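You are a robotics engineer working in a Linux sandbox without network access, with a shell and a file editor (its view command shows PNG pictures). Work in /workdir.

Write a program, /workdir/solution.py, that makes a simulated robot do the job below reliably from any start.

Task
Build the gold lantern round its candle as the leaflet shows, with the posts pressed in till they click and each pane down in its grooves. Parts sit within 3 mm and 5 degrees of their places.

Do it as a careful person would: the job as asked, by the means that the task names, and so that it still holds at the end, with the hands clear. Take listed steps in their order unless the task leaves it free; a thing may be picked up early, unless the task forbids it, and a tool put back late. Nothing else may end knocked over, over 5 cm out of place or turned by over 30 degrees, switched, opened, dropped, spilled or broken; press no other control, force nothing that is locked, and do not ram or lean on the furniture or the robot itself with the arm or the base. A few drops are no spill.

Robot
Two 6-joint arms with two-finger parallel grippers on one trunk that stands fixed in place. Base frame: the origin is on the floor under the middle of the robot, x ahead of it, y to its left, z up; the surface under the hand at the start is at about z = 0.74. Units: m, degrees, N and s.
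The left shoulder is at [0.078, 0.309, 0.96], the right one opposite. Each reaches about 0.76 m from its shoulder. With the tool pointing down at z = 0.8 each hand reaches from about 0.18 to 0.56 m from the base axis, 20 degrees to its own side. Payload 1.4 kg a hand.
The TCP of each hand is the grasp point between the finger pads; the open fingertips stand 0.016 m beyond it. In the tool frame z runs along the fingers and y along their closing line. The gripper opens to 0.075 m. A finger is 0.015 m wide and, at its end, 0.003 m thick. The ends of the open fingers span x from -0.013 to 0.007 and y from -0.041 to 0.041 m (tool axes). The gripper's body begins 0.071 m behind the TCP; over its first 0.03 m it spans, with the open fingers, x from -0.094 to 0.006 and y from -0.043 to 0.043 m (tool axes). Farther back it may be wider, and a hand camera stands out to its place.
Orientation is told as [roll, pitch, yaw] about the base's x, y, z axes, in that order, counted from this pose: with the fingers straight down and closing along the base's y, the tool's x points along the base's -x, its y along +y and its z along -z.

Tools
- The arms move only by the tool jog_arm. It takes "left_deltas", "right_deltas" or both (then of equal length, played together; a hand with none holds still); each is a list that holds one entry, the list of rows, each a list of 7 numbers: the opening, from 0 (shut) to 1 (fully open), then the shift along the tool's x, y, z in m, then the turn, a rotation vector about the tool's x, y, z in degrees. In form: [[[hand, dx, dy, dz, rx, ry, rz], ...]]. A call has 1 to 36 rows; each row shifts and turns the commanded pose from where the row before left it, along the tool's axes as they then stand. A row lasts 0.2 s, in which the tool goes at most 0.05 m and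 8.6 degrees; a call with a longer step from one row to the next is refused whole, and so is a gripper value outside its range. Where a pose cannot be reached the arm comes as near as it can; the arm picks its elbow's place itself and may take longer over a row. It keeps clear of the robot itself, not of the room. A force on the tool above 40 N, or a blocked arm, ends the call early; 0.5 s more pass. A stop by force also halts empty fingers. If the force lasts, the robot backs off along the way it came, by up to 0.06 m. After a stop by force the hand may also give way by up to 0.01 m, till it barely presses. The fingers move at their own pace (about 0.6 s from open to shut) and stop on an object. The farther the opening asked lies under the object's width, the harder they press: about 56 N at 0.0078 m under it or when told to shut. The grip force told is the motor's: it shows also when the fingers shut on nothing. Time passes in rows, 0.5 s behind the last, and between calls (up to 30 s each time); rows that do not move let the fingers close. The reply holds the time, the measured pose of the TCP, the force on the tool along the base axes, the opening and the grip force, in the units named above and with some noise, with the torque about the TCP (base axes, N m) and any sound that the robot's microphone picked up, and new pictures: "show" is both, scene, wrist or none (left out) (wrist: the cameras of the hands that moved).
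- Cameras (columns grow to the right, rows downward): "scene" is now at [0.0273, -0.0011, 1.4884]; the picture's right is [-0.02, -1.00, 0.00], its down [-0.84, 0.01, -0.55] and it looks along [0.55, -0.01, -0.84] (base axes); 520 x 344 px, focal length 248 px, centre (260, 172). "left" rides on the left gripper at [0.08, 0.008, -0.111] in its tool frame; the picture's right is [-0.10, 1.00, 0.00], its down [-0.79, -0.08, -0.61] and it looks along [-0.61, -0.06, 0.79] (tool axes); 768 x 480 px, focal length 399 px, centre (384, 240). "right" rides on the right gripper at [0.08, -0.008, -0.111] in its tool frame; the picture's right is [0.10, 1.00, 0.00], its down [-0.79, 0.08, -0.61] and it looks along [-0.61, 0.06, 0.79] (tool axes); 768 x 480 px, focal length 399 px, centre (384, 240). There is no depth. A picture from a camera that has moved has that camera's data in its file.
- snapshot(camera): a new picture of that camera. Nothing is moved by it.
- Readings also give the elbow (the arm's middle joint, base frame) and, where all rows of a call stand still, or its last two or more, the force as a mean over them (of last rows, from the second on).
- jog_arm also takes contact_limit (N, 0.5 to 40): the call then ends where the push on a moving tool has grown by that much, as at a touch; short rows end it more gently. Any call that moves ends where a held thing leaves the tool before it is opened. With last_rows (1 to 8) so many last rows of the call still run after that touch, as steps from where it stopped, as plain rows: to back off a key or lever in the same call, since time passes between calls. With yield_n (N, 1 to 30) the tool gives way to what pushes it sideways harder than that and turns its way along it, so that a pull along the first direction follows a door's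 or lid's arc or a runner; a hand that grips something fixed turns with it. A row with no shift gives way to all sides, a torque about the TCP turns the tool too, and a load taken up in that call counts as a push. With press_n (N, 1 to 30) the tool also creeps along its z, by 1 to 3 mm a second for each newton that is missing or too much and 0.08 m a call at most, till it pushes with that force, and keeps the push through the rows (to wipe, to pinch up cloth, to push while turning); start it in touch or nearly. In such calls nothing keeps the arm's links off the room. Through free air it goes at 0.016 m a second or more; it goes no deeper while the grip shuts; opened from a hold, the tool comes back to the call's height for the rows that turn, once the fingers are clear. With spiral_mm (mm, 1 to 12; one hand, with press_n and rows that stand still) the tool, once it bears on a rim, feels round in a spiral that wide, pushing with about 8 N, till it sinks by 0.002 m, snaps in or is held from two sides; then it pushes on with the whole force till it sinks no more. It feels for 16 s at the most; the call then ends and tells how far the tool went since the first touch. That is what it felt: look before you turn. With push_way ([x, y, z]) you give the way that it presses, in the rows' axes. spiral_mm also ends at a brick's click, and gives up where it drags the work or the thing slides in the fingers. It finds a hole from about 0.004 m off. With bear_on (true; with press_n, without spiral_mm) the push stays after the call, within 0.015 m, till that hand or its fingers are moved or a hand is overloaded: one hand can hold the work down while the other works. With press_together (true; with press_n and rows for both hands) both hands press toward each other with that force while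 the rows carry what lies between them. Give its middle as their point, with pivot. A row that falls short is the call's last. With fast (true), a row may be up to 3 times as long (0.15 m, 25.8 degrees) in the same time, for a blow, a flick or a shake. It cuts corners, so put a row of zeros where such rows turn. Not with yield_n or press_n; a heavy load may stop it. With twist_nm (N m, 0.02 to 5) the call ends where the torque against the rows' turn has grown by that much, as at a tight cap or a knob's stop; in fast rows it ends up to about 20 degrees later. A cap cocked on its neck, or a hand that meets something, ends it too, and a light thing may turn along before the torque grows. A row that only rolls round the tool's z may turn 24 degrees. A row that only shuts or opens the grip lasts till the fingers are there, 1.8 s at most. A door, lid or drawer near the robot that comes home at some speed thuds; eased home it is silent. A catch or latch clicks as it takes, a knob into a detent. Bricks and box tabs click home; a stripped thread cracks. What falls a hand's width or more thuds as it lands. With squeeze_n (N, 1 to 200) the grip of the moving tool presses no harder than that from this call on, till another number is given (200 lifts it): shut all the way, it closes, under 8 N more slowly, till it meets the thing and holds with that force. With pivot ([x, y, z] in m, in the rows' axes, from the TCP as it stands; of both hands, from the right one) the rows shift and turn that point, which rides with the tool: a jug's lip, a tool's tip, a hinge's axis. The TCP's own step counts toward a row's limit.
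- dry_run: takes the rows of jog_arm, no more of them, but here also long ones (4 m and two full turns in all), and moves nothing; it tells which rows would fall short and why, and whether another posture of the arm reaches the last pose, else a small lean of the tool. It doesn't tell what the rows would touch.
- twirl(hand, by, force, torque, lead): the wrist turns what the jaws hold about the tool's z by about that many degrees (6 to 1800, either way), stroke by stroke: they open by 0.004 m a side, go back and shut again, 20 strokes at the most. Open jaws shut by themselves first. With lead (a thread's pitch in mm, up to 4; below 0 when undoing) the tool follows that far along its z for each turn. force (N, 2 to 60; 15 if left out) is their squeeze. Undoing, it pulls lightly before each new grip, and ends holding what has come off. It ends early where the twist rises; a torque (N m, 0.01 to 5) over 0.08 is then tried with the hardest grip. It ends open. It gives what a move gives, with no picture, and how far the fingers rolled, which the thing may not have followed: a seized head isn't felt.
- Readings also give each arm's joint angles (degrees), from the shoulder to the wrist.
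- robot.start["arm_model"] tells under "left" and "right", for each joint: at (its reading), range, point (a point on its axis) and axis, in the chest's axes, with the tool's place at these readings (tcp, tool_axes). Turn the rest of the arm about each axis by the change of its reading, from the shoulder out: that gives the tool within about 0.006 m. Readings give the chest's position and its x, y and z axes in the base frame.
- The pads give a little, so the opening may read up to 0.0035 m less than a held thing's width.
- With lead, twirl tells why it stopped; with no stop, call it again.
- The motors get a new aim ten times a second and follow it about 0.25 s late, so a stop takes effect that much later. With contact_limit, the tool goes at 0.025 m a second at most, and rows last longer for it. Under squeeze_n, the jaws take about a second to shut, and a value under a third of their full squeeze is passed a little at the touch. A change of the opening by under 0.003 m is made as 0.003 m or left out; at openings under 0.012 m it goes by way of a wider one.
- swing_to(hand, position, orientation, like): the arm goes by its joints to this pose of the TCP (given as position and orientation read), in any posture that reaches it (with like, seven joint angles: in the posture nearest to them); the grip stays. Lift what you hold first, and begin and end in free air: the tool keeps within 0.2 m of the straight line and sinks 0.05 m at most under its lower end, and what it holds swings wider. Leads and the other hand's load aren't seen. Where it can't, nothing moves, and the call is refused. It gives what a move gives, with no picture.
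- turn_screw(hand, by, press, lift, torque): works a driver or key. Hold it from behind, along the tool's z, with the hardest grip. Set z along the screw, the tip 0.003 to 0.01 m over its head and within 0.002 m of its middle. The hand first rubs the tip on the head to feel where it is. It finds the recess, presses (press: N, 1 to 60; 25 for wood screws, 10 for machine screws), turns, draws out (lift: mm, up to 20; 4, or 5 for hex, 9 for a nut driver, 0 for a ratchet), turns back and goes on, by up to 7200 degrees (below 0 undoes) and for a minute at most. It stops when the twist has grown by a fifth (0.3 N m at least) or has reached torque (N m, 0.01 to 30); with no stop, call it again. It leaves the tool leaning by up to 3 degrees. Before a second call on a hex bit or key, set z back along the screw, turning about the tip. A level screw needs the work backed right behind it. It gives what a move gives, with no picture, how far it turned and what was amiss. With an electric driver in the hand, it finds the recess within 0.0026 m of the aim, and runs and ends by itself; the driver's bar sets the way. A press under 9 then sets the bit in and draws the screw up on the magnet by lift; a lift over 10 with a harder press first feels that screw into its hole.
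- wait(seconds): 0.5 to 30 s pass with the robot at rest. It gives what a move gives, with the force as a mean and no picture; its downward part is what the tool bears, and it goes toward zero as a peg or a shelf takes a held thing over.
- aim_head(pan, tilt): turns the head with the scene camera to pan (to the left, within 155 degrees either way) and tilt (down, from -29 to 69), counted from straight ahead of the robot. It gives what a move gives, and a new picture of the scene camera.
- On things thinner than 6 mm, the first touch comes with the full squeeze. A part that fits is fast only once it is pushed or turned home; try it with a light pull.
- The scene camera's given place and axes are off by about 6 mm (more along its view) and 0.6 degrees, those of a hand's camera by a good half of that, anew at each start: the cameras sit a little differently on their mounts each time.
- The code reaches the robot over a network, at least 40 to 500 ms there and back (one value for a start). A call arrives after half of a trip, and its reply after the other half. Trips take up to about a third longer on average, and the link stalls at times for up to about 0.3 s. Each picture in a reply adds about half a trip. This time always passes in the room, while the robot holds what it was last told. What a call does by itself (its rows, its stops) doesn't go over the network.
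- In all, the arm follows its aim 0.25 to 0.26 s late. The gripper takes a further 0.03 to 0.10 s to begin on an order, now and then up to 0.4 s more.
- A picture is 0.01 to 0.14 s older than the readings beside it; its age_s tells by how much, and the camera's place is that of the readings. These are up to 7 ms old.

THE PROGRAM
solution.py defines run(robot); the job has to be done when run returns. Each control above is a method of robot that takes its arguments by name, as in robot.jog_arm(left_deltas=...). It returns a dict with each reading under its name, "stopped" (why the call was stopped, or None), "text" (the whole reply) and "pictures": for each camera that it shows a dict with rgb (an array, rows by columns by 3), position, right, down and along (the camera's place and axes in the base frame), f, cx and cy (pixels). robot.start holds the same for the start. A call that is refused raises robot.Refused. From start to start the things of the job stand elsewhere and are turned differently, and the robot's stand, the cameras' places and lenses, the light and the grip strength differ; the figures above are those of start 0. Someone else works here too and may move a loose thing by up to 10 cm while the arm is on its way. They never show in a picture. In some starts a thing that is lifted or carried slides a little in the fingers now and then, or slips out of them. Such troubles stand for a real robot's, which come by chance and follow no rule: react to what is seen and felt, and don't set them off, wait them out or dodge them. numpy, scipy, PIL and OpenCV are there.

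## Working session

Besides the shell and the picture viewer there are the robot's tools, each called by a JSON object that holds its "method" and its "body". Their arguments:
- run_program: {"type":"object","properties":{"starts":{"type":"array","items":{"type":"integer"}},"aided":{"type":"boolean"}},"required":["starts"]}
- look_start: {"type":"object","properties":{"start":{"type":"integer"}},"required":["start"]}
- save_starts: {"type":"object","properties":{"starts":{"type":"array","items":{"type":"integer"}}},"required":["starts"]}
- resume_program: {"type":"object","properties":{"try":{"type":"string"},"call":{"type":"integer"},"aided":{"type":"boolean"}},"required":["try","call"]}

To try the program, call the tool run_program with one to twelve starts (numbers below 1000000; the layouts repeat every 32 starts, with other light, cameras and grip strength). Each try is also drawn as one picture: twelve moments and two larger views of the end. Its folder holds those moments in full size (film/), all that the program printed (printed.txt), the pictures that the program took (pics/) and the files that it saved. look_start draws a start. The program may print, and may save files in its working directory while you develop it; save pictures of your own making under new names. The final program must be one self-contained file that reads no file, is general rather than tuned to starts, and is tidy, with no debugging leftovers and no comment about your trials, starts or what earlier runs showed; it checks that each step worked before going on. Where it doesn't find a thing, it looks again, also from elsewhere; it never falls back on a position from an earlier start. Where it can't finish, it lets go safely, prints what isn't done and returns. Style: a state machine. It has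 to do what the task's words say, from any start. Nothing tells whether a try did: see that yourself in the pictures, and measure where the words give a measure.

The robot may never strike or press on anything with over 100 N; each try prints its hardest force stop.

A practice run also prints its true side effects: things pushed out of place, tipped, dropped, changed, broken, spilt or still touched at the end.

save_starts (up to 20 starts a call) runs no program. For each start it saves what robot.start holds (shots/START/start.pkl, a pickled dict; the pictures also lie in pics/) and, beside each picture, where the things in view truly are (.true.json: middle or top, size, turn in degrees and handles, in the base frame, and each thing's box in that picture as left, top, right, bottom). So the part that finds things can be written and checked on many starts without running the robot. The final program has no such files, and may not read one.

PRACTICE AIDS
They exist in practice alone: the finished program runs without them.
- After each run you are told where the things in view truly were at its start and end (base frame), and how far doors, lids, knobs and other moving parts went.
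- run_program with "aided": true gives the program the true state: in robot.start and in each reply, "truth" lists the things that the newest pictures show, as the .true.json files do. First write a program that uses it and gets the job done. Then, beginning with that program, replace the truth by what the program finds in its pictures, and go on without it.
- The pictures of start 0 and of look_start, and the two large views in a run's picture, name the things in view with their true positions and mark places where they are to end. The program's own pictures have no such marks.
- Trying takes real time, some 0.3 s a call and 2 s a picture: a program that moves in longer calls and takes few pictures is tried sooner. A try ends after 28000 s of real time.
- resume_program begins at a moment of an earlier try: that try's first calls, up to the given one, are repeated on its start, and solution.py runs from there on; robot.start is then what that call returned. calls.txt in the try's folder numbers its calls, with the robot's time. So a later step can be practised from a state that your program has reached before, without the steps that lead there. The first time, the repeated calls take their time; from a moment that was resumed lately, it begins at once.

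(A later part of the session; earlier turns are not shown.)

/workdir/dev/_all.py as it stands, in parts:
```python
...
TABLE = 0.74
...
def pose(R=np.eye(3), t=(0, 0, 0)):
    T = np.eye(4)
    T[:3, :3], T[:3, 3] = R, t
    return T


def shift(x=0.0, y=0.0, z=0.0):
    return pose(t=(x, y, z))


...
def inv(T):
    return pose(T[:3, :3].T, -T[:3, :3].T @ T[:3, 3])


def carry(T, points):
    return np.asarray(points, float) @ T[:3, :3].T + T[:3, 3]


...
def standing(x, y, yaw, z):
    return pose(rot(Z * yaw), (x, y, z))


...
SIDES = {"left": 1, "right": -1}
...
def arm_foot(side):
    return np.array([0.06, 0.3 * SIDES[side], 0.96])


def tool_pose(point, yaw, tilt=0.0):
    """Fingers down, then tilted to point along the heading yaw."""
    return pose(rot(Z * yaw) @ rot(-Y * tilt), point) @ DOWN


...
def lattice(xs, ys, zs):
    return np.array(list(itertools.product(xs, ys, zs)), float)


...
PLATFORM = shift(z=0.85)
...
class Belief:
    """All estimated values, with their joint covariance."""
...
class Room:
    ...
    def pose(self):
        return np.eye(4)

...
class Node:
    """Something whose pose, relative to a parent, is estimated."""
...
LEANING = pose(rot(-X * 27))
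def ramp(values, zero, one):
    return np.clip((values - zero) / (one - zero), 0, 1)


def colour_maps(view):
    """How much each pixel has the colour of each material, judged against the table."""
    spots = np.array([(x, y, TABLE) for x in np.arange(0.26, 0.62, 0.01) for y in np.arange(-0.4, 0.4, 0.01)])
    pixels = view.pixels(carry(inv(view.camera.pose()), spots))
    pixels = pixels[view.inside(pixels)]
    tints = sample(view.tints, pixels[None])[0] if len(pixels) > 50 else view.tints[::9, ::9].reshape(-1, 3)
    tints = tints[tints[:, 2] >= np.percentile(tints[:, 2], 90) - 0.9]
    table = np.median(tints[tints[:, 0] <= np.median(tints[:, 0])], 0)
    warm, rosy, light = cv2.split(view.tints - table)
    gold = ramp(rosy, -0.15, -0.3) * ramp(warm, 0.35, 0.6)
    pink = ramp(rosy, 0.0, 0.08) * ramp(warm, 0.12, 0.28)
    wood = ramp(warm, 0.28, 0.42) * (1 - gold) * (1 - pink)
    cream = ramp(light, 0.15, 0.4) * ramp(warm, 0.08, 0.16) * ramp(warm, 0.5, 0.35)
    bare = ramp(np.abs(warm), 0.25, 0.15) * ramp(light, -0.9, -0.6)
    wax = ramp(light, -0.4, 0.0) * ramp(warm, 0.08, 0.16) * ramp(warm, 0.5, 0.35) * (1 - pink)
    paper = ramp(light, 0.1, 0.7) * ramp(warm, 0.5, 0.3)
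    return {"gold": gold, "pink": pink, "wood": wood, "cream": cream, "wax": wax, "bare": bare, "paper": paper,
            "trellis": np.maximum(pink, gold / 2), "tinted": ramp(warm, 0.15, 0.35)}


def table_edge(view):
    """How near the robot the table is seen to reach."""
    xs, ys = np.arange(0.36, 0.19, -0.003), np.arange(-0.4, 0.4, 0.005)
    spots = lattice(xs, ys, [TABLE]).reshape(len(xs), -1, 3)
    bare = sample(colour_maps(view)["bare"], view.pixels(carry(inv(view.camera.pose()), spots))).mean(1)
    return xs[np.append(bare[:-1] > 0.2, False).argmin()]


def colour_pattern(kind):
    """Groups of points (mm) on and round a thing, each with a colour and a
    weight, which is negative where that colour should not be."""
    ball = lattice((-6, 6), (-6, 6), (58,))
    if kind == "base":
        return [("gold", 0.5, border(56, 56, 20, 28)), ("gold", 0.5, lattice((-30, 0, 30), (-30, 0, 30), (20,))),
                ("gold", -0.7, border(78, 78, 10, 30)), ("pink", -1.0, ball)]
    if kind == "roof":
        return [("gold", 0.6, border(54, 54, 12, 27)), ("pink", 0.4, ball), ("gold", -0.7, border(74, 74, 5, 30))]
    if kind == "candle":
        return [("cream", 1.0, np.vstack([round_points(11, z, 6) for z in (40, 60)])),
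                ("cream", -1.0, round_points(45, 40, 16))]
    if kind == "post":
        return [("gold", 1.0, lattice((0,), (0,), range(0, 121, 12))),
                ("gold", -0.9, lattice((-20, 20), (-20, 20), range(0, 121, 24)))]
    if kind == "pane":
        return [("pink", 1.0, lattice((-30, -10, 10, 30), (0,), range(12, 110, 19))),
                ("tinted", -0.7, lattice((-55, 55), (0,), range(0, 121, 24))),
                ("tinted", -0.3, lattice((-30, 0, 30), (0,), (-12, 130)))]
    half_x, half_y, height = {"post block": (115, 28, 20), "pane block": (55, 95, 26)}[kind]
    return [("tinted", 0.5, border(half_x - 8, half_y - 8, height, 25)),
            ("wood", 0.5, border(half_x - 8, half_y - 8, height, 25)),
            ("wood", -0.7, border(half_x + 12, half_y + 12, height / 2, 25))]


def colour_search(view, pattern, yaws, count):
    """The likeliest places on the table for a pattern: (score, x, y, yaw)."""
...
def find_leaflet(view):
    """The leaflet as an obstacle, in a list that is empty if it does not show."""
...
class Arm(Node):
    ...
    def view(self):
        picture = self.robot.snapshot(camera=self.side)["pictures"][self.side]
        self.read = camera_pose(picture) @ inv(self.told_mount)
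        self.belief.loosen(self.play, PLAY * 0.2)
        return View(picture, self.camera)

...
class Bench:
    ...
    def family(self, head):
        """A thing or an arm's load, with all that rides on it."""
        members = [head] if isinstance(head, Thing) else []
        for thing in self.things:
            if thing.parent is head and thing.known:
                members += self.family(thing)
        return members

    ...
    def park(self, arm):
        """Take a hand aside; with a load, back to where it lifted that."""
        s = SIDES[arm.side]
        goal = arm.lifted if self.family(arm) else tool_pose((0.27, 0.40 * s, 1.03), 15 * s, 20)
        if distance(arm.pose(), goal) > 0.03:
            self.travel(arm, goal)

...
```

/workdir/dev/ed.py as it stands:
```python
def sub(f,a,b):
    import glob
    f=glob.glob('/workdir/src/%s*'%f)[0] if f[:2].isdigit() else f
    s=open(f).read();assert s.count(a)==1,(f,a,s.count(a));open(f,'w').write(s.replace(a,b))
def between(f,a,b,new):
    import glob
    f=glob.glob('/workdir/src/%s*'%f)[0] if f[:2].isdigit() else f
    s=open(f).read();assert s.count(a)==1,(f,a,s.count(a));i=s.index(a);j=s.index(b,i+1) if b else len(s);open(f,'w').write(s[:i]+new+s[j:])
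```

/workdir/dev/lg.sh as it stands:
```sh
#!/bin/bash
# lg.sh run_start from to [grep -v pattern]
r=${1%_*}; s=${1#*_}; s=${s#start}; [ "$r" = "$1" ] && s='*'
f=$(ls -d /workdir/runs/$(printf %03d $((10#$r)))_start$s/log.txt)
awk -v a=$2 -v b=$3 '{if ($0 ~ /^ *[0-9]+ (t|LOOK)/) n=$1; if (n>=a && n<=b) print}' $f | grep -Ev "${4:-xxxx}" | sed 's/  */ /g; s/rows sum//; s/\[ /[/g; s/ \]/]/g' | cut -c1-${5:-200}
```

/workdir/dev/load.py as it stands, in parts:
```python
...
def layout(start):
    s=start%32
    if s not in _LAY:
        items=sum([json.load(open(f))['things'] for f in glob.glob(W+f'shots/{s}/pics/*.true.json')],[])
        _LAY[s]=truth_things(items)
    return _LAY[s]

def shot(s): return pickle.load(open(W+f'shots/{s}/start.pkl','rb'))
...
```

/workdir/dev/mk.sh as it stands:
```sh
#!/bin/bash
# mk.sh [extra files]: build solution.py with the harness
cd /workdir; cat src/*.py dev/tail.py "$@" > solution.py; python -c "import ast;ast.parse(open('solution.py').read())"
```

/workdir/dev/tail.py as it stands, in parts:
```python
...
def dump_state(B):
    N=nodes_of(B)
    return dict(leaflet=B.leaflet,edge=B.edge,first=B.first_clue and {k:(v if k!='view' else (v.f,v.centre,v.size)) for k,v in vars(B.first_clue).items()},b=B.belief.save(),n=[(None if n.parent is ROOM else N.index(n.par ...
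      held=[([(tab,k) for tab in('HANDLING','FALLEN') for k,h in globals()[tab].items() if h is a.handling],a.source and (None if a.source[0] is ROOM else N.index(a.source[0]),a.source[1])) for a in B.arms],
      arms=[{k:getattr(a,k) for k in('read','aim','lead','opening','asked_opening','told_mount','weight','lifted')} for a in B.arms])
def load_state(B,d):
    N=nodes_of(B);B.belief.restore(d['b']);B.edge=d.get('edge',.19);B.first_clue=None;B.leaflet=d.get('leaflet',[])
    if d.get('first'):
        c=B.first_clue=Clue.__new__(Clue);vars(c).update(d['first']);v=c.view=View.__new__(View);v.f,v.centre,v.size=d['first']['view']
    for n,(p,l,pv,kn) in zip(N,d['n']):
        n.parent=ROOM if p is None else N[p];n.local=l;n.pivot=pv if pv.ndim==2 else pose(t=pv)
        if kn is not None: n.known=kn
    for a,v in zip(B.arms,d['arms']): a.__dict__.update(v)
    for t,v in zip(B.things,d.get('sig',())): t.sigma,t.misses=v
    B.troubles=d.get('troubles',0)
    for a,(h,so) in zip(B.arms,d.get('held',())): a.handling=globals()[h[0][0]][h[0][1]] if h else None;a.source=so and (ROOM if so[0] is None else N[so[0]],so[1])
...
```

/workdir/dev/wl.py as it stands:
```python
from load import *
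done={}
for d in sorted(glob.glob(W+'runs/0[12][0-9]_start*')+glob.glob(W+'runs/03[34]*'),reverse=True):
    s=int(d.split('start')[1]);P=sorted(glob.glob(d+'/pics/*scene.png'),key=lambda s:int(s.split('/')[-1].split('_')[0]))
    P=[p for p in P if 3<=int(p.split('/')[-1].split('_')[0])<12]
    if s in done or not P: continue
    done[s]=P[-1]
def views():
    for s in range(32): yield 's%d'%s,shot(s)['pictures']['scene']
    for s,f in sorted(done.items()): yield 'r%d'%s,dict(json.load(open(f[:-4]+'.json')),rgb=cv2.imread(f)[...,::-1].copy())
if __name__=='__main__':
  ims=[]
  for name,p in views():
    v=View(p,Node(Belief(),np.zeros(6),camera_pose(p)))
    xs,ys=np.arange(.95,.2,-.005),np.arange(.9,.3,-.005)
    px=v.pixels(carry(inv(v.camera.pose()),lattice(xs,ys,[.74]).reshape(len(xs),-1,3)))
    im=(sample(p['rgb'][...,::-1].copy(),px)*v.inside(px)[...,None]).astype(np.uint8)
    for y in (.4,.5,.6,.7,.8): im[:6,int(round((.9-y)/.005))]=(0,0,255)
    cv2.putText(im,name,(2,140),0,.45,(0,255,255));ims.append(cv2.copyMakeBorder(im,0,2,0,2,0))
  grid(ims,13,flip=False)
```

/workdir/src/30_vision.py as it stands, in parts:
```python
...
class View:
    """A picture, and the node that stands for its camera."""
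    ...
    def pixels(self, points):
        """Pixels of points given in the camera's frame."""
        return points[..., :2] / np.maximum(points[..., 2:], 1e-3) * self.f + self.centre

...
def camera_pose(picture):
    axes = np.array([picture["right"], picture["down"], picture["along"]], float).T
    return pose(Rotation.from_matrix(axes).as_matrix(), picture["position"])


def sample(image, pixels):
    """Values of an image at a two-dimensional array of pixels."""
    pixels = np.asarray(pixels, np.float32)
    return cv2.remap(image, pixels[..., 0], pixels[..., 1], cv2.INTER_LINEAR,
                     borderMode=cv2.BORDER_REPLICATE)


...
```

View /workdir/view/a.png

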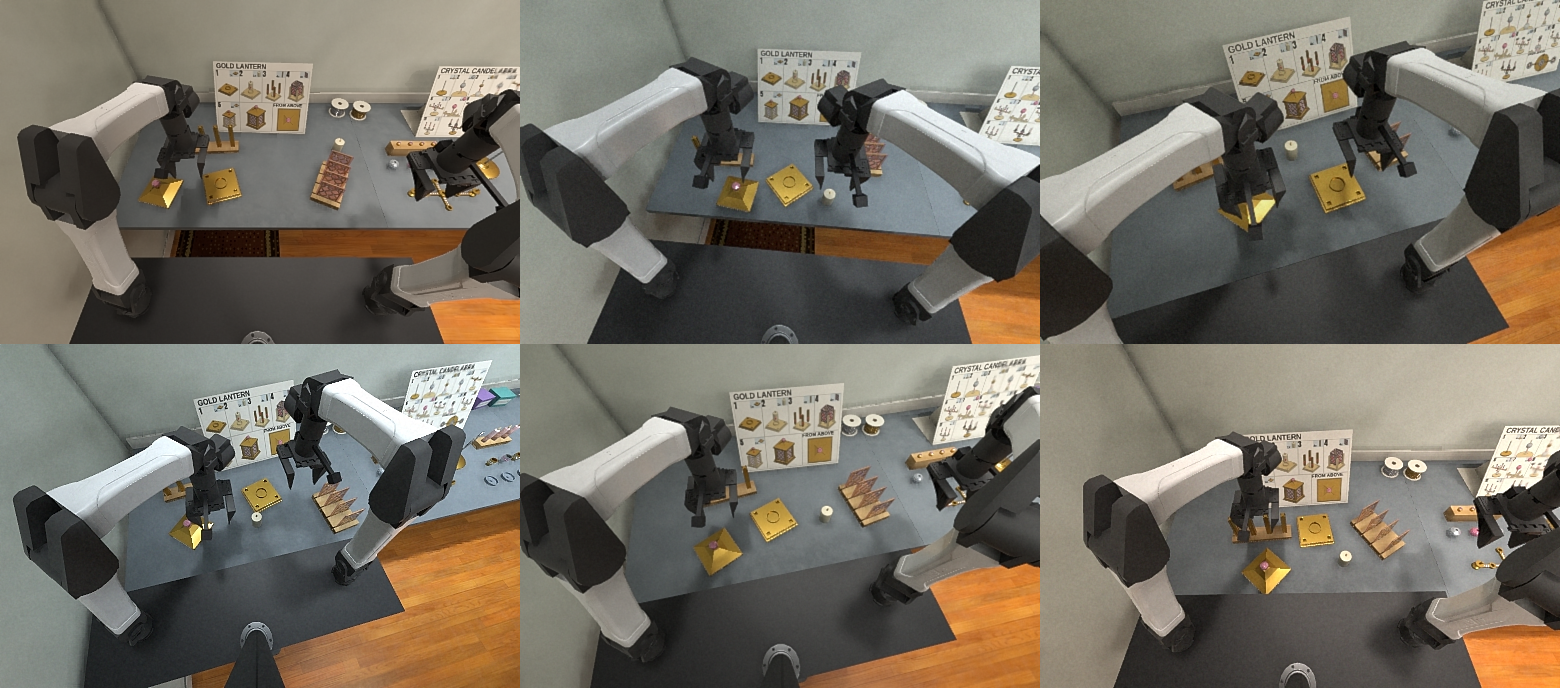

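```bash
cd /workdir/dev; grep -n "tints" ../src/30_vision.py | head; cat > wl2.py <<'E'
from wl import *
for name,p in views():
    v=View(p,Node(Belief(),np.zeros(6),camera_pose(p)))
    xs,ys=np.arange(.25,.72,.01),np.arange(.36,.72,.02)
    px=v.pixels(carry(inv(v.camera.pose()),lattice(xs,ys,[.74]).reshape(len(xs),-1,3)))
    t=sample(v.tints,px)
    spots = np.array([(x, y, TABLE) for x in np.arange(0.26, 0.62, 0.01) for y in np.arange(-0.4, 0.4, 0.01)])
    tints = sample(v.tints, v.pixels(carry(inv(v.camera.pose()), spots))[None])[0]
    tints = tints[tints[:, 2] >= np.percentile(tints[:, 2], 90) - 0.9]
    table = np.median(tints[tints[:, 0] <= np.median(tints[:, 0])], 0)
    t=t-table;ok=t[...,2]>-.6
    if name[0]=='r' and int(name[1:])%3==0:
      for c in (0,1,2): print(name,' '.join('%3.0f'%(100*np.median(t[ok[:,j],j,c])) if ok[:,j].any() else '  .' for j in range(len(ys))))
E
python wl2.py
```

```text
16:        self.tints = cv2.merge([r - b, r + b - 2 * g, np.log(grey + 12)])
r0   0   0   0   0   0   1   0   1  13  15  15  14  14  15  16  15  16  16
r0  -1  -1  -0  -1  -0  -1  -1  -1  -3  -5  -5  -5  -5  -5  -5  -5  -5  -5
r0 -16 -16 -19 -19 -20 -23 -25 -25 -27  -8   6   9   8   9   8   7  10   7
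r3   2   1   1   1   1   1   1   1   1   1   1  14  16  15  15  14  14  15
r3  -1  -2  -1  -0   0   0  -0  -0  -0  -1  -0  -2  -4  -5  -6  -5  -6  -6
r3 -28 -27 -27 -29 -30 -28 -29 -30 -30 -33 -35 -37 -25  -6  -3  -1   0   0
r6   0   0   0   1   1   1   0   1   0   0   0  15  14  14  14  14  14  14
r6  -1  -1  -1  -2  -1  -1  -1  -2  -2  -2  -1  -3  -5  -5  -6  -6  -5  -5
r6 -18 -21 -23 -23 -27 -29 -29 -26 -29 -30 -33 -34 -16  -3  -0   1   2   2
r9  31  25  13   0   0  -0  -0   2  14  14  14  14  14  14  14  15  15  15
r9  -2  -2  -1  -1  -1  -1  -1  -1  -4  -5  -5  -5  -5  -5  -5  -5  -4  -5
r9 -33 -29 -32 -28 -26 -28 -28 -31 -28  -9  -0   1   1   2   1   1  -3  -9
r12   2   1   1   1   1   1   1   1   1   1   4  16  15  15  15  14  15  15
r12  -1  -0  -1  -1  -1  -1  -1  -1  -1  -1  -1  -5  -5  -5  -6  -5  -5  -5
r12 -24 -25 -26 -27 -29 -31 -28 -29 -31 -33 -35 -33  -9  -1  -1   0   0  -0
r15   0  -0   0   0   0   1  14  15  14  14  14  14  14  14  15  15  15  15
r15  -1  -1  -0  -1  -1  -2  -3  -5  -5  -5  -5  -5  -6  -4  -5  -5  -5  -5
r15 -22 -23 -23 -26 -29 -30 -32 -18  -2  -1  -0  -0  -0  -0  -0  -8  -8 -16
r21   1   0   1   1   1   1   1   1   1   1   1   1   1  12  14  14  14  14
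r21  -1  -1  -1  -1  -1  -1  -1  -1  -1  -1  -1  -1  -2  -4  -5  -5  -5  -5
r21 -20 -17 -27 -26 -23 -26 -28 -26 -27 -29 -32 -32 -33 -33 -18  -8  -5  -4
r30   0   0   0   0   1   3  15  14  14  14  14  15  14  15  15  15  15  15
r30  -1  -1  -1  -1  -1  -2  -5  -5  -6  -6  -6  -6  -6  -6  -6  -5  -6  -5
r30 -18 -18 -19 -21 -23 -26 -22  -2   6   8   9   9  10  10   8   2   0   3
r48   1   0   1   0   1   1   1   1  15  14  14  14  15  15  15  15  16  15
r48  -1  -1  -1  -1  -0  -1  -1  -1  -3  -5  -5  -6  -5  -5  -6  -5  -5  -5
r48 -18 -21 -23 -24 -25 -26 -28 -31 -33 -14  -2  -2  -3  -3  -0  -1   2  -3
```

```bash
cd /workdir/dev; cat ed.py; grep -n "leaflet\|PLATFORM" ../src/*.py | cut -c1-170; sed -n 1,40p ../src/30_vision.py
```

```text
def sub(f,a,b):
    import glob
    f=glob.glob('/workdir/src/%s*'%f)[0] if f[:2].isdigit() else f
    s=open(f).read();assert s.count(a)==1,(f,a,s.count(a));open(f,'w').write(s.replace(a,b))
def between(f,a,b,new):
    import glob
    f=glob.glob('/workdir/src/%s*'%f)[0] if f[:2].isdigit() else f
    s=open(f).read();assert s.count(a)==1,(f,a,s.count(a));i=s.index(a);j=s.index(b,i+1) if b else len(s);open(f,'w').write(s[:i]+new+s[j:])
../src/26_bulk.py:27:         "leaflet": [(218, 31, 0, 302, 0)],
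../src/26_bulk.py:37:PLATFORM = shift(z=0.85)
../src/26_bulk.py:38:PLATFORM_SHAPE = Shape([block(150, 440, -100, 12)])
../src/32_search.py:91:def find_leaflet(view):
../src/32_search.py:92:    """The leaflet as an obstacle, in a list that is empty if it does not show."""
../src/32_search.py:100:    return [("leaflet", standing(x, y, yaw, TABLE) @ LEANING @ shift(y=0.025))
../src/48_bench.py:18:        self.edge, self.first_clue, self.leaflet = None, None, []
../src/48_bench.py:63:        return Obstacles(things + self.leaflet + [("platform", PLATFORM)], table=False)
../src/48_bench.py:70:        screens = [(PLATFORM_SHAPE, PLATFORM, 0.005)]
../src/52_plan.py:78:            gaps = Obstacles([("platform", PLATFORM)], table=False, side=arm.side).gaps(arm_balls(arm_frames(arm.side, q), handling.width))
../src/52_plan.py:115:    screens.append((PLATFORM_SHAPE, PLATFORM, 0.0))
../src/60_machine.py:32:            bench.leaflet = aside and find_leaflet(view) or bench.leaflet
# --------------------------------------------------------------------------
# Pictures, and fitting the edges of known shapes to them
# --------------------------------------------------------------------------
class View:
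    """A picture, and the node that stands for its camera."""

    def __init__(self, picture, camera, noise=1.5):
        self.camera, self.noise = camera, noise
        self.f = float(picture["f"])
        self.centre = np.array([picture["cx"], picture["cy"]], float) - 0.5
        self.size = np.array(picture["rgb"].shape[1::-1])
        r, g, b = cv2.split(cv2.GaussianBlur(picture["rgb"].astype(np.float32), (0, 0), 0.7))
        grey = (r + g + b) / 3
        self.channels = cv2.merge([grey, 1.2 * (r - b), 1.2 * (r + b - 2 * g)])
        r, g, b = np.log(r + 12), np.log(g + 12), np.log(b + 12)
        self.tints = cv2.merge([r - b, r + b - 2 * g, np.log(grey + 12)])

    def pixels(self, points):
        """Pixels of points given in the camera's frame."""
        return points[..., :2] / np.maximum(points[..., 2:], 1e-3) * self.f + self.centre

    def rays(self, pixels):
        """Directions, in the camera's frame, through pixels."""
        flat = (np.asarray(pixels, float) - self.centre) / self.f
        return np.concatenate([flat, np.ones_like(flat[..., :1])], -1)

    def inside(self, pixels, margin=0):
        return np.all((pixels >= margin) & (pixels <= self.size - 1 - margin), -1)


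def camera_pose(picture):
    axes = np.array([picture["right"], picture["down"], picture["along"]], float).T
    return pose(Rotation.from_matrix(axes).as_matrix(), picture["position"])


def sample(image, pixels):
    """Values of an image at a two-dimensional array of pixels."""
    pixels = np.asarray(pixels, np.float32)
    return cv2.remap(image, pixels[..., 0], pixels[..., 1], cv2.INTER_LINEAR,
                     borderMode=cv2.BORDER_REPLICATE)
```

```bash
cd /workdir/dev; cat > e.py <<'E'
from ed import *
sub('26','''         "leaflet": [(218, 31, 0, 302, 0)],
''','''         "leaflet": [(218, 31, 0, 302, 0)],
         "wall": [(2000, 500, 0, 2000, 0)],
''')
sub('26','''PLATFORM = shift(z=0.85)
''','''PLATFORM, NEAREST_WALL, WALL_FACE = shift(z=0.85), 0.43, shift(y=0.5)
''')
sub('32','''    return {"gold": gold,''','''    plain = ramp(light, -0.7, -0.5) * ramp(warm, -0.1, -0.05) * ramp(warm, 0.25, 0.2)
    return {"bluish": plain * np.clip((0.07 - warm) / 0.04, -1, 1),
            "gold": gold,''')
between('32','def table_edge','def colour_pattern','''def colour_on_table(view, colour, xs, ys):
    spots = lattice(xs, ys, [TABLE]).reshape(len(xs), -1, 3)
    return sample(colour_maps(view)[colour], view.pixels(carry(inv(view.camera.pose()), spots)))


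def table_edge(view):
    """How near the robot the table is seen to reach."""
    xs = np.arange(0.36, 0.19, -0.003)
    bare = colour_on_table(view, "bare", xs, np.arange(-0.4, 0.4, 0.005)).mean(1)
    return xs[np.append(bare[:-1] > 0.2, False).argmin()]


def find_wall(view):
    """The wall on the left begins where the table's colour ends."""
    ys = np.arange(NEAREST_WALL, 0.7, 0.004)
    bluish = colour_on_table(view, "bluish", np.arange(0.25, 0.72, 0.01), ys).mean(0)
    return {"wall": shift(y=ys[np.cumsum(bluish).argmax()]) @ WALL_FACE}


''')
sub('32','''    """The leaflet as an obstacle, in a list that is empty if it does not show."""
''','''    """The leaflet as a fixture, if it shows."""
''')
between('32','    return [("leaflet", standing',None,'''    return {"leaflet": standing(x, y, yaw, TABLE) @ LEANING @ shift(y=0.025)
            for score, x, y, yaw in colour_search(view, pattern, np.arange(-120, -59, 3), 1)
            if score > 0.45 and x > 0.48}


''')
sub('48','''        self.edge, self.first_clue, self.leaflet = None, None, []
''','''        self.edge, self.first_clue = None, None
        self.fixtures = {"platform": PLATFORM, "wall": shift(y=NEAREST_WALL) @ WALL_FACE}
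''')
sub('48','things + self.leaflet + [("platform", PLATFORM)]','things + list(self.fixtures.items())')
sub('48','''        s = SIDES[arm.side]
        goal = arm.lifted if self.family(arm) else tool_pose((0.27, 0.40 * s, 1.03), 15 * s, 20)
''','''        y = min(0.4 * SIDES[arm.side], (self.fixtures["wall"] @ inv(WALL_FACE))[1, 3] - 0.12)
        goal = arm.lifted if self.family(arm) else tool_pose((0.27, y, 1.03), 150 * (y - arm_foot(arm.side)[1]), 20)
''')
sub('60','''            bench.leaflet = aside and find_leaflet(view) or bench.leaflet
''','''            if aside and not any(map(bench.family, bench.arms)):
                bench.fixtures.update(**find_leaflet(view), **find_wall(view))
''')
sub('/workdir/dev/tail.py','leaflet=B.leaflet,','fixtures=B.fixtures,')
sub('/workdir/dev/tail.py',"B.leaflet=d.get('leaflet',[])","B.fixtures=d.get('fixtures') or dict(d.get('leaflet',[]),platform=PLATFORM,wall=shift(y=1.05))")
E
python e.py; cat > wl2.py <<'E'
from wl import *
ims=[]
for name,p in views():
    v=View(p,Node(Belief(),np.zeros(6),camera_pose(p)))
    w=find_wall(v)['wall'][1,3]-.5
    L=layout(int(name[1:]));print(name,'%.3f'%w,'(%.3f)'%(w-max(T[1,3] for k,T in L)),end='; ')
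E
python wl2.py
```

```text
s0 0.514 (0.269); s1 0.578 (0.212); s2 0.462 (0.262); s3 0.574 (0.198); s4 0.582 (0.199); s5 0.526 (0.162); s6 0.570 (0.148); s7 0.466 (0.184); s8 0.454 (0.179); s9 0.506 (0.136); s10 0.474 (0.165); s11 0.626 (0.261); s12 0.566 (0.191); s13 0.478 (0.220); s14 0.466 (0.163); s15 0.470 (0.211); s16 0.514 (0.279); s17 0.566 (0.160); s18 0.430 (0.273); s19 0.430 (0.185); s20 0.462 (0.272); s21 0.610 (0.165); s22 0.566 (0.133); s23 0.510 (0.141); s24 0.566 (0.214); s25 0.614 (0.187); s26 0.574 (0.163); s27 0.550 (0.161); s28 0.510 (0.294); s29 0.514 (0.287); s30 0.462 (0.239); s31 0.466 (0.197); r0 0.514 (0.269); r1 0.582 (0.216); r2 0.462 (0.262); r3 0.574 (0.198); r4 0.582 (0.199); r5 0.526 (0.162); r6 0.570 (0.148); r7 0.466 (0.184); r8 0.458 (0.183); r9 0.506 (0.136); r10 0.474 (0.165); r11 0.626 (0.261); r12 0.562 (0.187); r13 0.474 (0.216); r14 0.466 (0.163); r15 0.470 (0.211); r16 0.522 (0.287); r17 0.570 (0.164); r20 0.462 (0.272); r21 0.610 (0.165); r22 0.566 (0.133); r26 0.570 (0.159); r28 0.514 (0.298); r30 0.462 (0.239); r34 0.478 (0.278); r37 0.506 (0.142); r41 0.510 (0.140); r43 0.622 (0.257); r44 0.582 (0.207); r46 0.466 (0.163); r48 0.506 (0.271); r62 0.466 (0.243); 
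```

```bash
cd /workdir/dev; cat > t.py <<'E'
from wl import *
import _all
_all.NEAREST_WALL=.33
for s in (2,8,18,19,20):
    p=shot(s)['pictures']['scene'];v=View(p,Node(Belief(),np.zeros(6),camera_pose(p)))
    print(s,find_wall(v)['wall'][1,3]-.5, colour_on_table(v,'bluish',np.arange(.25,.72,.01),np.arange(.36,.52,.01)).mean(0))
E
python t.py; ./mk.sh
```

```text
2 0.4620000000000002 [ 1.    1.    1.    1.    1.    1.    1.    1.    1.    0.98  0.89 -0.76 -0.9  -0.98 -0.98 -0.98 -0.98]
8 0.4540000000000002 [ 1.    1.    1.    1.    0.99  0.97  0.99  0.96  0.9   0.77 -0.82 -0.84 -0.94 -0.98 -0.97 -0.92 -0.87]
18 0.3860000000000001 [ 0.05  0.01  0.01 -0.   -0.05 -0.06 -0.18 -0.76 -0.72 -0.71 -0.67 -0.64 -0.62 -0.61 -0.62 -0.58 -0.54]
19 0.42600000000000016 [ 0.42  0.4   0.37  0.35  0.32  0.28  0.27 -0.4  -0.97 -0.97 -0.89 -0.83 -0.76 -0.71 -0.68 -0.63 -0.59]
20 0.4620000000000002 [ 1.    1.    0.97  0.93  0.89  0.86  0.82  0.79  0.76  0.66  0.39 -0.95 -0.85 -0.79 -0.75 -0.7  -0.65]
```

```bash
cd /workdir/dev; sed -i 's/shift(z=0.85), 0.43, shift/shift(z=0.85), 0.41, shift/' ../src/26_bulk.py; ./mk.sh
```

```text
(no output)
```

{"method": "run_program", "body": {"starts": [50,51,55,56,57,59,61,63]}}

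```text
start 50: the program ran to its end; ended at 731 s after 509 calls; force stops 0; side effects: none; picture: runs/035_start50/film.png
truly, at the start (base frame, m): lantern base middle [0.374, -0.245, 0.754], turned -86.0 degrees; lantern candle middle [0.529, -0.142, 0.78], turned -114.0 degrees; lantern roof middle [0.389, 0.032, 0.776], turned 130.0 degrees; trellis pane middle [0.419, -0.448, 0.804], turned -80.0 degrees; trellis pane middle [0.469, -0.439, 0.804], turned -80.0 degrees; trellis pane middle [0.518, -0.43, 0.804], turned -80.0 degrees; trellis pane middle [0.567, -0.421, 0.804], turned -80.0 degrees; lantern post middle [0.543, 0.157, 0.813], turned -80.0 degrees; lantern post middle [0.554, 0.098, 0.813], turned -80.0 degrees; lantern post middle [0.565, 0.039, 0.813], turned -80.0 degrees; slotted block middle [0.493, -0.434, 0.753], turned -80.0 degrees; post block middle [0.549, 0.128, 0.75], turned -80.0 degrees
truly, at the end (base frame, m): lantern base middle [0.324, -0.169, 0.754], turned -102.0 degrees; lantern candle middle [0.324, -0.169, 0.8], turned -125.0 degrees; lantern roof middle [0.324, -0.17, 0.908], turned 168.0 degrees; trellis pane middle [0.371, -0.18, 0.818], turned 78.0 degrees; trellis pane middle [0.334, -0.123, 0.818], turned -12.0 degrees; trellis pane middle [0.314, -0.216, 0.818], turned -12.0 degrees; trellis pane middle [0.277, -0.16, 0.818], turned 78.0 degrees; lantern post middle [0.267, -0.206, 0.814], turned 168.0 degrees; lantern post middle [0.381, -0.133, 0.814], turned -102.0 degrees; lantern post middle [0.287, -0.112, 0.814], turned 168.0 degrees; lantern post middle [0.361, -0.226, 0.814], turned -12.0 degrees; slotted block middle [0.493, -0.434, 0.753], turned -80.0 degrees; post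 block middle [0.548, 0.128, 0.75], turned -80.0 degrees
The lantern is built.
calls 509 pics 126 real s 833 cpu 46

start 51: the program ran to its end; ended at 603 s after 503 calls; force stops 0; side effects: none; picture: runs/035_start51/film.png
truly, at the start (base frame, m): lantern base middle [0.47, -0.143, 0.754], turned -163.0 degrees; lantern candle middle [0.343, -0.092, 0.78], turned -98.0 degrees; lantern roof middle [0.377, 0.17, 0.776], turned 136.0 degrees; trellis pane middle [0.25, -0.436, 0.804], turned -82.0 degrees; trellis pane middle [0.3, -0.429, 0.804], turned -82.0 degrees; trellis pane middle [0.349, -0.422, 0.804], turned -82.0 degrees; trellis pane middle [0.399, -0.415, 0.804], turned -82.0 degrees; lantern post middle [0.558, 0.245, 0.813], turned -84.0 degrees; lantern post middle [0.564, 0.185, 0.813], turned -84.0 degrees; lantern post middle [0.571, 0.125, 0.813], turned -84.0 degrees; lantern post middle [0.577, 0.066, 0.813], turned -84.0 degrees; slotted block middle [0.324, -0.425, 0.753], turned -82.0 degrees; post block middle [0.568, 0.155, 0.75], turned -84.0 degrees; lantern leaflet middle [0.757, -0.162, 0.873], turned -84.0 degrees
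truly, at the end (base frame, m): lantern base middle [0.333, -0.051, 0.754], turned -176.0 degrees; lantern roof middle [0.332, -0.052, 0.908], turned 94.0 degrees; trellis pane middle [0.285, -0.055, 0.818], turned 94.0 degrees; lantern post middle [0.288, -0.102, 0.814], turned -176.0 degrees; lantern post middle [0.282, -0.006, 0.814], turned -176.0 degrees; slotted block middle [0.324, -0.425, 0.753], turned -82.0 degrees; post block middle [0.567, 0.155, 0.75], turned -84.0 degrees
The lantern is built.
calls 503 pics 126 real s 714 cpu 46

start 55: the program ran to its end; ended at 713 s after 531 calls; force stops 0; side effects: none; picture: runs/035_start55/film.png
truly, at the start (base frame, m): lantern base middle [0.546, -0.131, 0.754], turned -24.0 degrees; lantern candle middle [0.513, 0.045, 0.78], turned 97.0 degrees; lantern roof middle [0.378, 0.138, 0.776], turned 12.0 degrees; trellis pane middle [0.379, -0.32, 0.804], turned -123.0 degrees; trellis pane middle [0.421, -0.347, 0.804], turned -123.0 degrees; trellis pane middle [0.463, -0.374, 0.804], turned -123.0 degrees; trellis pane middle [0.505, -0.401, 0.804], turned -123.0 degrees; lantern post middle [0.559, 0.369, 0.813], turned -88.0 degrees; lantern post middle [0.561, 0.309, 0.813], turned -88.0 degrees; lantern post middle [0.563, 0.249, 0.813], turned -88.0 degrees; lantern post middle [0.565, 0.19, 0.813], turned -88.0 degrees; slotted block middle [0.442, -0.36, 0.753], turned -123.0 degrees; large crystal ball middle [0.51, -0.625, 0.757], turned -90.0 degrees; cross arm middle [0.375, -0.775, 0.761], turned -90.0 degrees; post block middle [0.562, 0.279, 0.75], turned -88.0 degrees; small crystal ball middle [0.51, -0.71, 0.755], turned -90.0 degrees
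truly, at the end (base frame, m): lantern base middle [0.317, -0.063, 0.754], turned 3.0 degrees; lantern roof middle [0.317, -0.063, 0.908], turned -87.0 degrees; trellis pane middle [0.269, -0.065, 0.818], turned -87.0 degrees; lantern post middle [0.266, -0.018, 0.814], turned -176.0 degrees; lantern post middle [0.272, -0.114, 0.814], turned -176.0 degrees; lantern post middle [0.368, -0.108, 0.814], turned -176.0 degrees; slotted block middle [0.442, -0.36, 0.753], turned -123.0 degrees; post block middle [0.562, 0.279, 0.75], turned -88.0 degrees; large crystal ball middle [0.51, -0.625, 0.757], turned -90.0 degrees
14 site_base Trouble: the base is not seen where it should be
The lantern is built.
calls 531 pics 134 real s 803 cpu 47

start 56: the program ran to its end; ended at 798 s after 558 calls; force stops 0; side effects: none; picture: runs/035_start56/film.png
truly, at the start (base frame, m): lantern base middle [0.449, -0.008, 0.754], turned 14.0 degrees; lantern candle middle [0.308, -0.152, 0.78], turned 20.0 degrees; lantern roof middle [0.425, 0.249, 0.776], turned 164.0 degrees; trellis pane middle [0.398, -0.206, 0.804], turned -125.0 degrees; trellis pane middle [0.439, -0.235, 0.804], turned -125.0 degrees; trellis pane middle [0.48, -0.264, 0.804], turned -125.0 degrees; trellis pane middle [0.521, -0.292, 0.804], turned -125.0 degrees; lantern post middle [0.557, 0.352, 0.813], turned -91.0 degrees; lantern post middle [0.556, 0.292, 0.813], turned -91.0 degrees; lantern post middle [0.555, 0.232, 0.813], turned -91.0 degrees; lantern post middle [0.554, 0.172, 0.813], turned -91.0 degrees; large crystal ball middle [0.51, -0.575, 0.757], turned -90.0 degrees; slotted block middle [0.459, -0.249, 0.753], turned -125.0 degrees; cross arm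 middle [0.375, -0.725, 0.761], turned -90.0 degrees; small crystal ball middle [0.51, -0.66, 0.755], turned -90.0 degrees; post block middle [0.556, 0.262, 0.75], turned -91.0 degrees
truly, at the end (base frame, m): lantern base middle [0.327, -0.006, 0.754], turned 3.0 degrees; lantern roof middle [0.327, -0.006, 0.908], turned 93.0 degrees; trellis pane middle [0.279, -0.008, 0.818], turned -87.0 degrees; lantern post middle [0.281, -0.056, 0.814], turned -177.0 degrees; lantern post middle [0.276, 0.04, 0.814], turned -177.0 degrees; slotted block middle [0.46, -0.249, 0.753], turned -125.0 degrees; large crystal ball middle [0.51, -0.575, 0.757], turned -90.0 degrees; post block middle [0.555, 0.263, 0.75], turned -91.0 degrees; cross arm middle [0.375, -0.725, 0.761], turned -90.0 degrees; small crystal ball middle [0.51, -0.66, 0.755], turned -90.0 degrees
198 set_post Trouble: the right arm has no free way
The lantern is built.
calls 558 pics 137 real s 910 cpu 54

start 57: the program ran to its end; ended at 629 s after 485 calls; force stops 0; side effects: none; picture: runs/035_start57/film.png
truly, at the start (base frame, m): lantern base middle [0.469, 0.075, 0.754], turned -101.0 degrees; lantern candle middle [0.49, -0.052, 0.78], turned -54.0 degrees; lantern roof middle [0.371, 0.427, 0.776], turned 134.0 degrees; trellis pane middle [0.355, -0.189, 0.804], turned -86.0 degrees; trellis pane middle [0.405, -0.186, 0.804], turned -86.0 degrees; trellis pane middle [0.455, -0.183, 0.804], turned -86.0 degrees; trellis pane middle [0.505, -0.18, 0.804], turned -86.0 degrees; lantern post middle [0.531, 0.385, 0.813], turned -83.0 degrees; lantern post middle [0.539, 0.326, 0.813], turned -83.0 degrees; lantern post middle [0.547, 0.266, 0.813],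 turned -83.0 degrees; lantern post middle [0.554, 0.207, 0.813], turned -83.0 degrees; large crystal ball middle [0.51, -0.525, 0.757], turned -90.0 degrees; slotted block middle [0.43, -0.184, 0.753], turned -86.0 degrees; cross arm middle [0.375, -0.675, 0.761], turned -90.0 degrees; small crystal ball middle [0.51, -0.61, 0.755], turned -90.0 degrees; post block middle [0.543, 0.296, 0.75], turned -83.0 degrees
truly, at the end (base frame, m): lantern base middle [0.32, -0.012, 0.754], turned -87.0 degrees; lantern roof middle [0.32, -0.012, 0.908], turned 92.0 degrees; trellis pane middle [0.271, -0.013, 0.818], turned -88.0 degrees; lantern post middle [0.27, 0.034, 0.814], turned -178.0 degrees; lantern post middle [0.274, -0.062, 0.814], turned -178.0 degrees; slotted block middle [0.43, -0.184, 0.753], turned -86.0 degrees; large crystal ball middle [0.51, -0.525, 0.757], turned -90.0 degrees; post block middle [0.542, 0.296, 0.75], turned -83.0 degrees; cross arm middle [0.375, -0.675, 0.761], turned -90.0 degrees; small crystal ball middle [0.51, -0.61, 0.755], turned -90.0 degrees; crystal drop middle [0.59, -0.555, 0.776], turned -90.0 degrees
The lantern is built.
calls 485 pics 126 real s 736 cpu 48

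start 59: the program ran to its end; ended at 578 s after 499 calls; force stops 0; side effects: none; picture: runs/035_start59/film.png
truly, at the start (base frame, m): lantern base middle [0.374, 0.031, 0.754], turned -122.0 degrees; lantern candle middle [0.388, -0.141, 0.78], turned -56.0 degrees; lantern roof middle [0.34, 0.261, 0.776], turned -62.0 degrees; trellis pane middle [0.298, -0.258, 0.804], turned -112.0 degrees; trellis pane middle [0.344, -0.276, 0.804], turned -112.0 degrees; trellis pane middle [0.391, -0.295, 0.804], turned -112.0 degrees; trellis pane middle [0.437, -0.313, 0.804], turned -112.0 degrees; lantern post middle [0.564, 0.389, 0.813], turned -105.0 degrees; lantern post middle [0.548, 0.331, 0.813], turned -105.0 degrees; lantern post middle [0.533, 0.273, 0.813], turned -105.0 degrees; lantern post middle [0.518, 0.215, 0.813], turned -105.0 degrees; slotted block middle [0.367, -0.286, 0.753], turned -112.0 degrees; lantern leaflet middle [0.696, -0.082, 0.873], turned -75.0 degrees; post block middle [0.541, 0.302, 0.75], turned -105.0 degrees
truly, at the end (base frame, m): lantern base middle [0.323, -0.053, 0.754], turned -177.0 degrees; lantern roof middle [0.322, -0.053, 0.908], turned -177.0 degrees; trellis pane middle [0.274, -0.055, 0.818], turned -87.0 degrees; lantern post middle [0.277, -0.103, 0.814], turned -177.0 degrees; lantern post middle [0.368, -0.002, 0.814], turned -87.0 degrees; lantern post middle [0.272, -0.007, 0.814], turned -177.0 degrees; slotted block middle [0.367, -0.285, 0.753], turned -112.0 degrees; large crystal ball middle [0.46, -0.575, 0.757], turned -90.0 degrees; post block middle [0.54, 0.302, 0.75], turned -105.0 degrees; crystal drop middle [0.54, -0.605, 0.776], turned -90.0 degrees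; small crystal ball middle [0.46, -0.66, 0.755], turned -90.0 degrees; cross arm middle [0.325, -0.725, 0.761], turned -90.0 degrees; crystal drop middle [0.54, -0.655, 0.776], turned -90.0 degrees
The lantern is built.
calls 499 pics 126 real s 708 cpu 48

start 61: the program ran to its end; ended at 730 s after 681 calls; force stops 0; side effects: lantern roof is still touched; picture: runs/035_start61/film.png
truly, at the start (base frame, m): lantern base middle [0.433, -0.072, 0.754], turned -83.0 degrees; lantern candle middle [0.298, -0.171, 0.78], turned 7.0 degrees; lantern roof middle [0.267, 0.111, 0.776], turned -132.0 degrees; trellis pane middle [0.346, -0.355, 0.804], turned -59.0 degrees; trellis pane middle [0.389, -0.329, 0.804], turned -59.0 degrees; trellis pane middle [0.431, -0.303, 0.804], turned -59.0 degrees; trellis pane middle [0.474, -0.277, 0.804], turned -59.0 degrees; lantern post middle [0.408, 0.227, 0.813], turned -86.0 degrees; lantern post middle [0.413, 0.168, 0.813], turned -86.0 degrees; lantern post middle [0.418, 0.108, 0.813], turned -86.0 degrees; lantern post middle [0.422, 0.048, 0.813], turned -86.0 degrees; post block middle [0.415, 0.138, 0.75], turned -86.0 degrees; large crystal ball middle [0.41, -0.625, 0.757], turned -90.0 degrees; slotted block middle [0.41, -0.316, 0.753], turned -59.0 degrees; small crystal ball middle [0.41, -0.71, 0.755], turned -90.0 degrees; cross arm middle [0.275, -0.775, 0.761], turned -90.0 degrees
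truly, at the end (base frame, m): lantern base middle [0.32, -0.109, 0.754], turned -88.0 degrees; lantern candle middle [0.319, -0.108, 0.8], turned 67.0 degrees; lantern roof middle [0.185, -0.111, 0.771], turned 2.0 degrees; trellis pane middle [0.368, -0.107, 0.818], turned 92.0 degrees; trellis pane middle [0.318, -0.061, 0.818], turned 3.0 degrees; trellis pane middle [0.321, -0.156, 0.818], turned 2.0 degrees; trellis pane middle [0.272, -0.11, 0.818], turned 92.0 degrees; lantern post middle [0.274, -0.158, 0.814], turned -87.0 degrees; lantern post middle [0.366, -0.059, 0.814], turned -88.0 degrees; lantern post middle [0.27, -0.062, 0.814], turned -87.0 degrees; lantern post middle [0.37, -0.155, 0.814], turned -88.0 degrees; slotted block middle [0.41, -0.316, 0.753], turned -59.0 degrees; large crystal ball middle [0.41, -0.625, 0.757], turned -90.0 degrees; post block middle [0.415, 0.138, 0.75], turned -86.0 degrees; crystal drop middle [0.49, -0.655, 0.776], turned -90.0 degrees; small crystal ball middle [0.41, -0.71, 0.755], turned -90.0 degrees
263 set_post Trouble: the post does not find its socket
587 set_roof Trouble: the right arm did not get there: stopped in row 19 (right hand): the held thing left the tool; the commanded pose is now the measured one
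The roof has slipped out of the fingers.
619 set_roof Trouble: no hand can take a roof to its place
631 set_roof Trouble: no hand can take a roof to its place
639 set_roof Trouble: no hand can take a roof to its place
646 set_roof Trouble: no hand can take a roof to its place
653 set_roof Trouble: no hand can take a roof to its place
660 set_roof Trouble: no hand can take a roof to its place
667 set_roof Trouble: no hand can take a roof to its place
674 set_roof Trouble: no hand can take a roof to its place
681 set_roof Trouble: no hand can take a roof to its place
Not done: roof (1)
calls 681 pics 212 real s 945 cpu 82

start 63: the program ran to its end; ended at 579 s after 507 calls; force stops 0; side effects: none; picture: runs/035_start63/film.png
truly, at the start (base frame, m): lantern base middle [0.412, -0.157, 0.754], turned 12.0 degrees; lantern candle middle [0.547, -0.141, 0.78], turned 119.0 degrees; lantern roof middle [0.316, 0.209, 0.776], turned 88.0 degrees; trellis pane middle [0.326, -0.312, 0.804], turned -117.0 degrees; trellis pane middle [0.37, -0.335, 0.804], turned -117.0 degrees; trellis pane middle [0.415, -0.358, 0.804], turned -117.0 degrees; trellis pane middle [0.459, -0.381, 0.804], turned -117.0 degrees; lantern post middle [0.565, 0.269, 0.813], turned -101.0 degrees; lantern post middle [0.553, 0.211, 0.813], turned -101.0 degrees; lantern post middle [0.541, 0.152, 0.813], turned -101.0 degrees; lantern post middle [0.529, 0.093, 0.813], turned -101.0 degrees; slotted block middle [0.392, -0.346, 0.753], turned -117.0 degrees; lantern leaflet middle [0.756, -0.101, 0.873], turned -86.0 degrees; post block middle [0.547, 0.181, 0.75], turned -101.0 degrees
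truly, at the end (base frame, m): lantern base middle [0.32, -0.051, 0.754], turned 3.0 degrees; lantern roof middle [0.32, -0.052, 0.908], turned 93.0 degrees; trellis pane middle [0.272, -0.054, 0.818], turned -87.0 degrees; lantern post middle [0.275, -0.102, 0.814], turned -177.0 degrees; lantern post middle [0.27, -0.006, 0.814], turned -176.0 degrees; slotted block middle [0.392, -0.346, 0.753], turned -117.0 degrees; large crystal ball middle [0.46, -0.675, 0.757], turned -90.0 degrees; post block middle [0.547, 0.181, 0.75], turned -101.0 degrees
The lantern is built.
calls 507 pics 127 real s 697 cpu 45
```

```bash
cd /workdir/dev; ./lg.sh 35_61 570 622 "miss|settle" 220; tail -2 ../runs/035_start61/calls.txt | cut -c1-200
```

```text
 570 t620.5 r 5  [3.4 -1.1 -47.5] at [270.8 -132.7 900.] F [-1.6, -0.4, -0.1] op 0.0261 
 572 LOOK r l base:32/0.81 roof:31/0.97 postB:28/1.00 paneB:47/1.00 candle:18/1.00 post0:140/0.86 post1:163/0.89 post2:163/0.96 post3:71/0.83 pane0:151/0.90 pane1:206/0.88 pane2:140/0.78 pane3:181/0.92 0.2s
 LEFT pane3 right [0.88 -0.56 0.2 -0.47 -0.11 -0.2] [0.54 -0.25 0.04 0.06 0.18 0.04]
 572 t STATE set_roof
 574 t626.3 l 23  [21.7 486.8 -60.3] at [269.1 393.5 1029.5] F [-0.3, -0.5, 0.3] op 0.075 
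 576 t630.4 r 16  [-190.1 -101. 115.2] at [279.5 98.7 850.6] F [1.3, 2.7, 0.0] op 0.0601 
 577 LOOK r roof:62/0.97 postB:21/1.00 0.1s
 578 t631.6 r 2  [-0.6 -0. 15.3] at [276.6 102.8 838.4] F [0.9, 1.9, 0.5] op 0.0601 
 579 t633.0 r 4  [-0.8 -0.1 25.4] at [269.2 107.2 814.] F [-1.0, -0.6, 0.9] op 0.0601 
 580 LOOK r roof:52/1.00 0.1s
 581 t633.9 r 1  [-0.2 -0.5 6.7] at [267.5 109.2 807.] F [-0.1, -1.0, 0.1] op 0.0601 
 582 t635.3 r 2  [0. 0. 0.] at [266.9 109.8 807.1] F [0.0, -1.7, 0.1] op 0.0277 
 583 t636.8 r 5  [-9.4 -2.9 -27.5] at [266.8 107.1 825.4] F [-0.5, 0.0, -2.9] op 0.0277 
 584 t637.6 r 1  [-0.7 -1. -0.6] at [267.1 108.6 826.7] F [-1.3, -2.8, -1.6] op 0.0277 
 SHIFT roof in hand [2.5 -0.26 -0.15 -0.18 -0.07 -0.12]
 585 LOOK r roof:54/0.98 0.1s
 587 t642.8 r 22  [186.8 42.4 -211.5] at [320.5 -105.8 1029.2] F [1.5, 0.7, 1.4] op 0.0 stopped in row 19 (right hand): the held thing left the tool; the commanded pose is now the measured one ['stopped in row 19 (right 
 587 t TROUBLE Trouble('the right arm did not get there: stopped in row 19 (right hand): the held thing left the tool; the commanded pose is now the measured one')
 587 t STATE recover
 588 t643.6 l 1  [-2.2 1.2 2.6] at [270.8 395. 1028.2] F [-0.3, -1.7, 0.4] op 0.075 
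 589 t645.0 r 2  [0. 0. 0.] at [320.2 -106. 1029.] F [-0.1, 1.0, 1.0] op 0.02 
 589 t STATE survey
 591 LOOK s base:65/0.57 postB:62/0.68 paneB:67/0.99 candle:12/0.17 post0:20/0.30 post1:14/0.07 post2:15/0.33 post3:18/0.17 pane1:5/0.00 pane2:17/0.06 MISSING ['pane0', 'pane3'] 0.3s
 593 t651.4 r 20  [239.4 -173.3 -66.8] at [270. -396.1 1026.] F [-0.4, -0.9, 0.5] op 0.02 
 595 LOOK s base:64/0.56 postB:62/0.68 paneB:69/1.00 candle:12/0.17 post0:20/0.30 post1:14/0.21 post2:16/0.44 post3:18/0.22 pane1:5/0.00 pane2:17/0.00 MISSING ['pane0', 'pane3'] 0.3s
 596 LOOK l postB:105/1.00 0.0s
 597 LOOK r paneB:101/0.81 0.0s
 597 t STATE find
 603 t661.6 r 17  [-111.1 26.7 166.4] at [372.3 -273.7 901.7] F [0.7, 0.2, 0.9] op 0.075 
 605 t666.3 l 20  [137.8 -539.7 68.] at [225.5 -130.3 908.5] F [-0.1, -1.2, 0.5] op 0.075 
 609 LOOK s l r postB:214/0.95 paneB:181/0.91 0.1s
 TRY base 0.20 172/0.92 [321.1 -111.41 749.94] [0. 0. 1.]
 TRY base 0.03 172/0.90 [321.62 -111.4 749.84] [0. 0. 1.]
 TRY base 0.02 173/0.89 [321.68 -111.58 749.82] [0. 0. 1.]
 TRY base 0.09 173/0.91 [321.82 -111.26 749.84] [0. 0. 1.]
 609 t FOUND [321.1 -111.41 749.94] [0. 0. 1.]
 609 t STATE find
 615 t680.7 l 21  [63.4 114.4 -18.6] at [256.8 12.8 907.] F [0.1, 0.2, 0.8] op 0.075 
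 619 LOOK s l r base:192/0.88 postB:103/0.85 paneB:88/0.98 candle:13/1.00 post0:65/0.72 post1:134/0.81 post2:103/0.78 post3:169/0.82 pane0:95/0.77 pane1:260/0.80 pane2:249/0.77 pane3:28/0.71 0.3s
 TRY roof 0.25 200/0.43 [207.33 -114.7 798.74] [0.86 -0.21 0.47]
 TRY roof 0.25 163/0.84 [212.2 -113.39 796.13] [0.75 0.01 0.66]
 TRY roof 0.25 216/0.45 [211.6 -113.21 813.95] [0.77 0.53 0.35]
 TRY roof 0.02 96/0.51 [192.83 -122.46 751.93] [-0. 0. 1.]
 619 t FOUND [212.2 -113.39 796.13] [0.75 0.01 0.66]
 619 t STATE set_roof
 619 t TROUBLE Trouble('no hand can take a roof to its place')
 619 t STATE recover
 620 t687.2 l 1  [5. 0.5 2.5] at [258.4 15.9 904.] F [0.4, -0.5, 0.5] op 0.075 
 621 t688.0 r 1  [-1.2 2.3 -1.2] at [371.5 -272.6 901.5] F [1.2, 0.1, -0.6] op 0.075 
 621 t STATE survey
680 729.5 s snapshot
681 729.6 s snapshot
```

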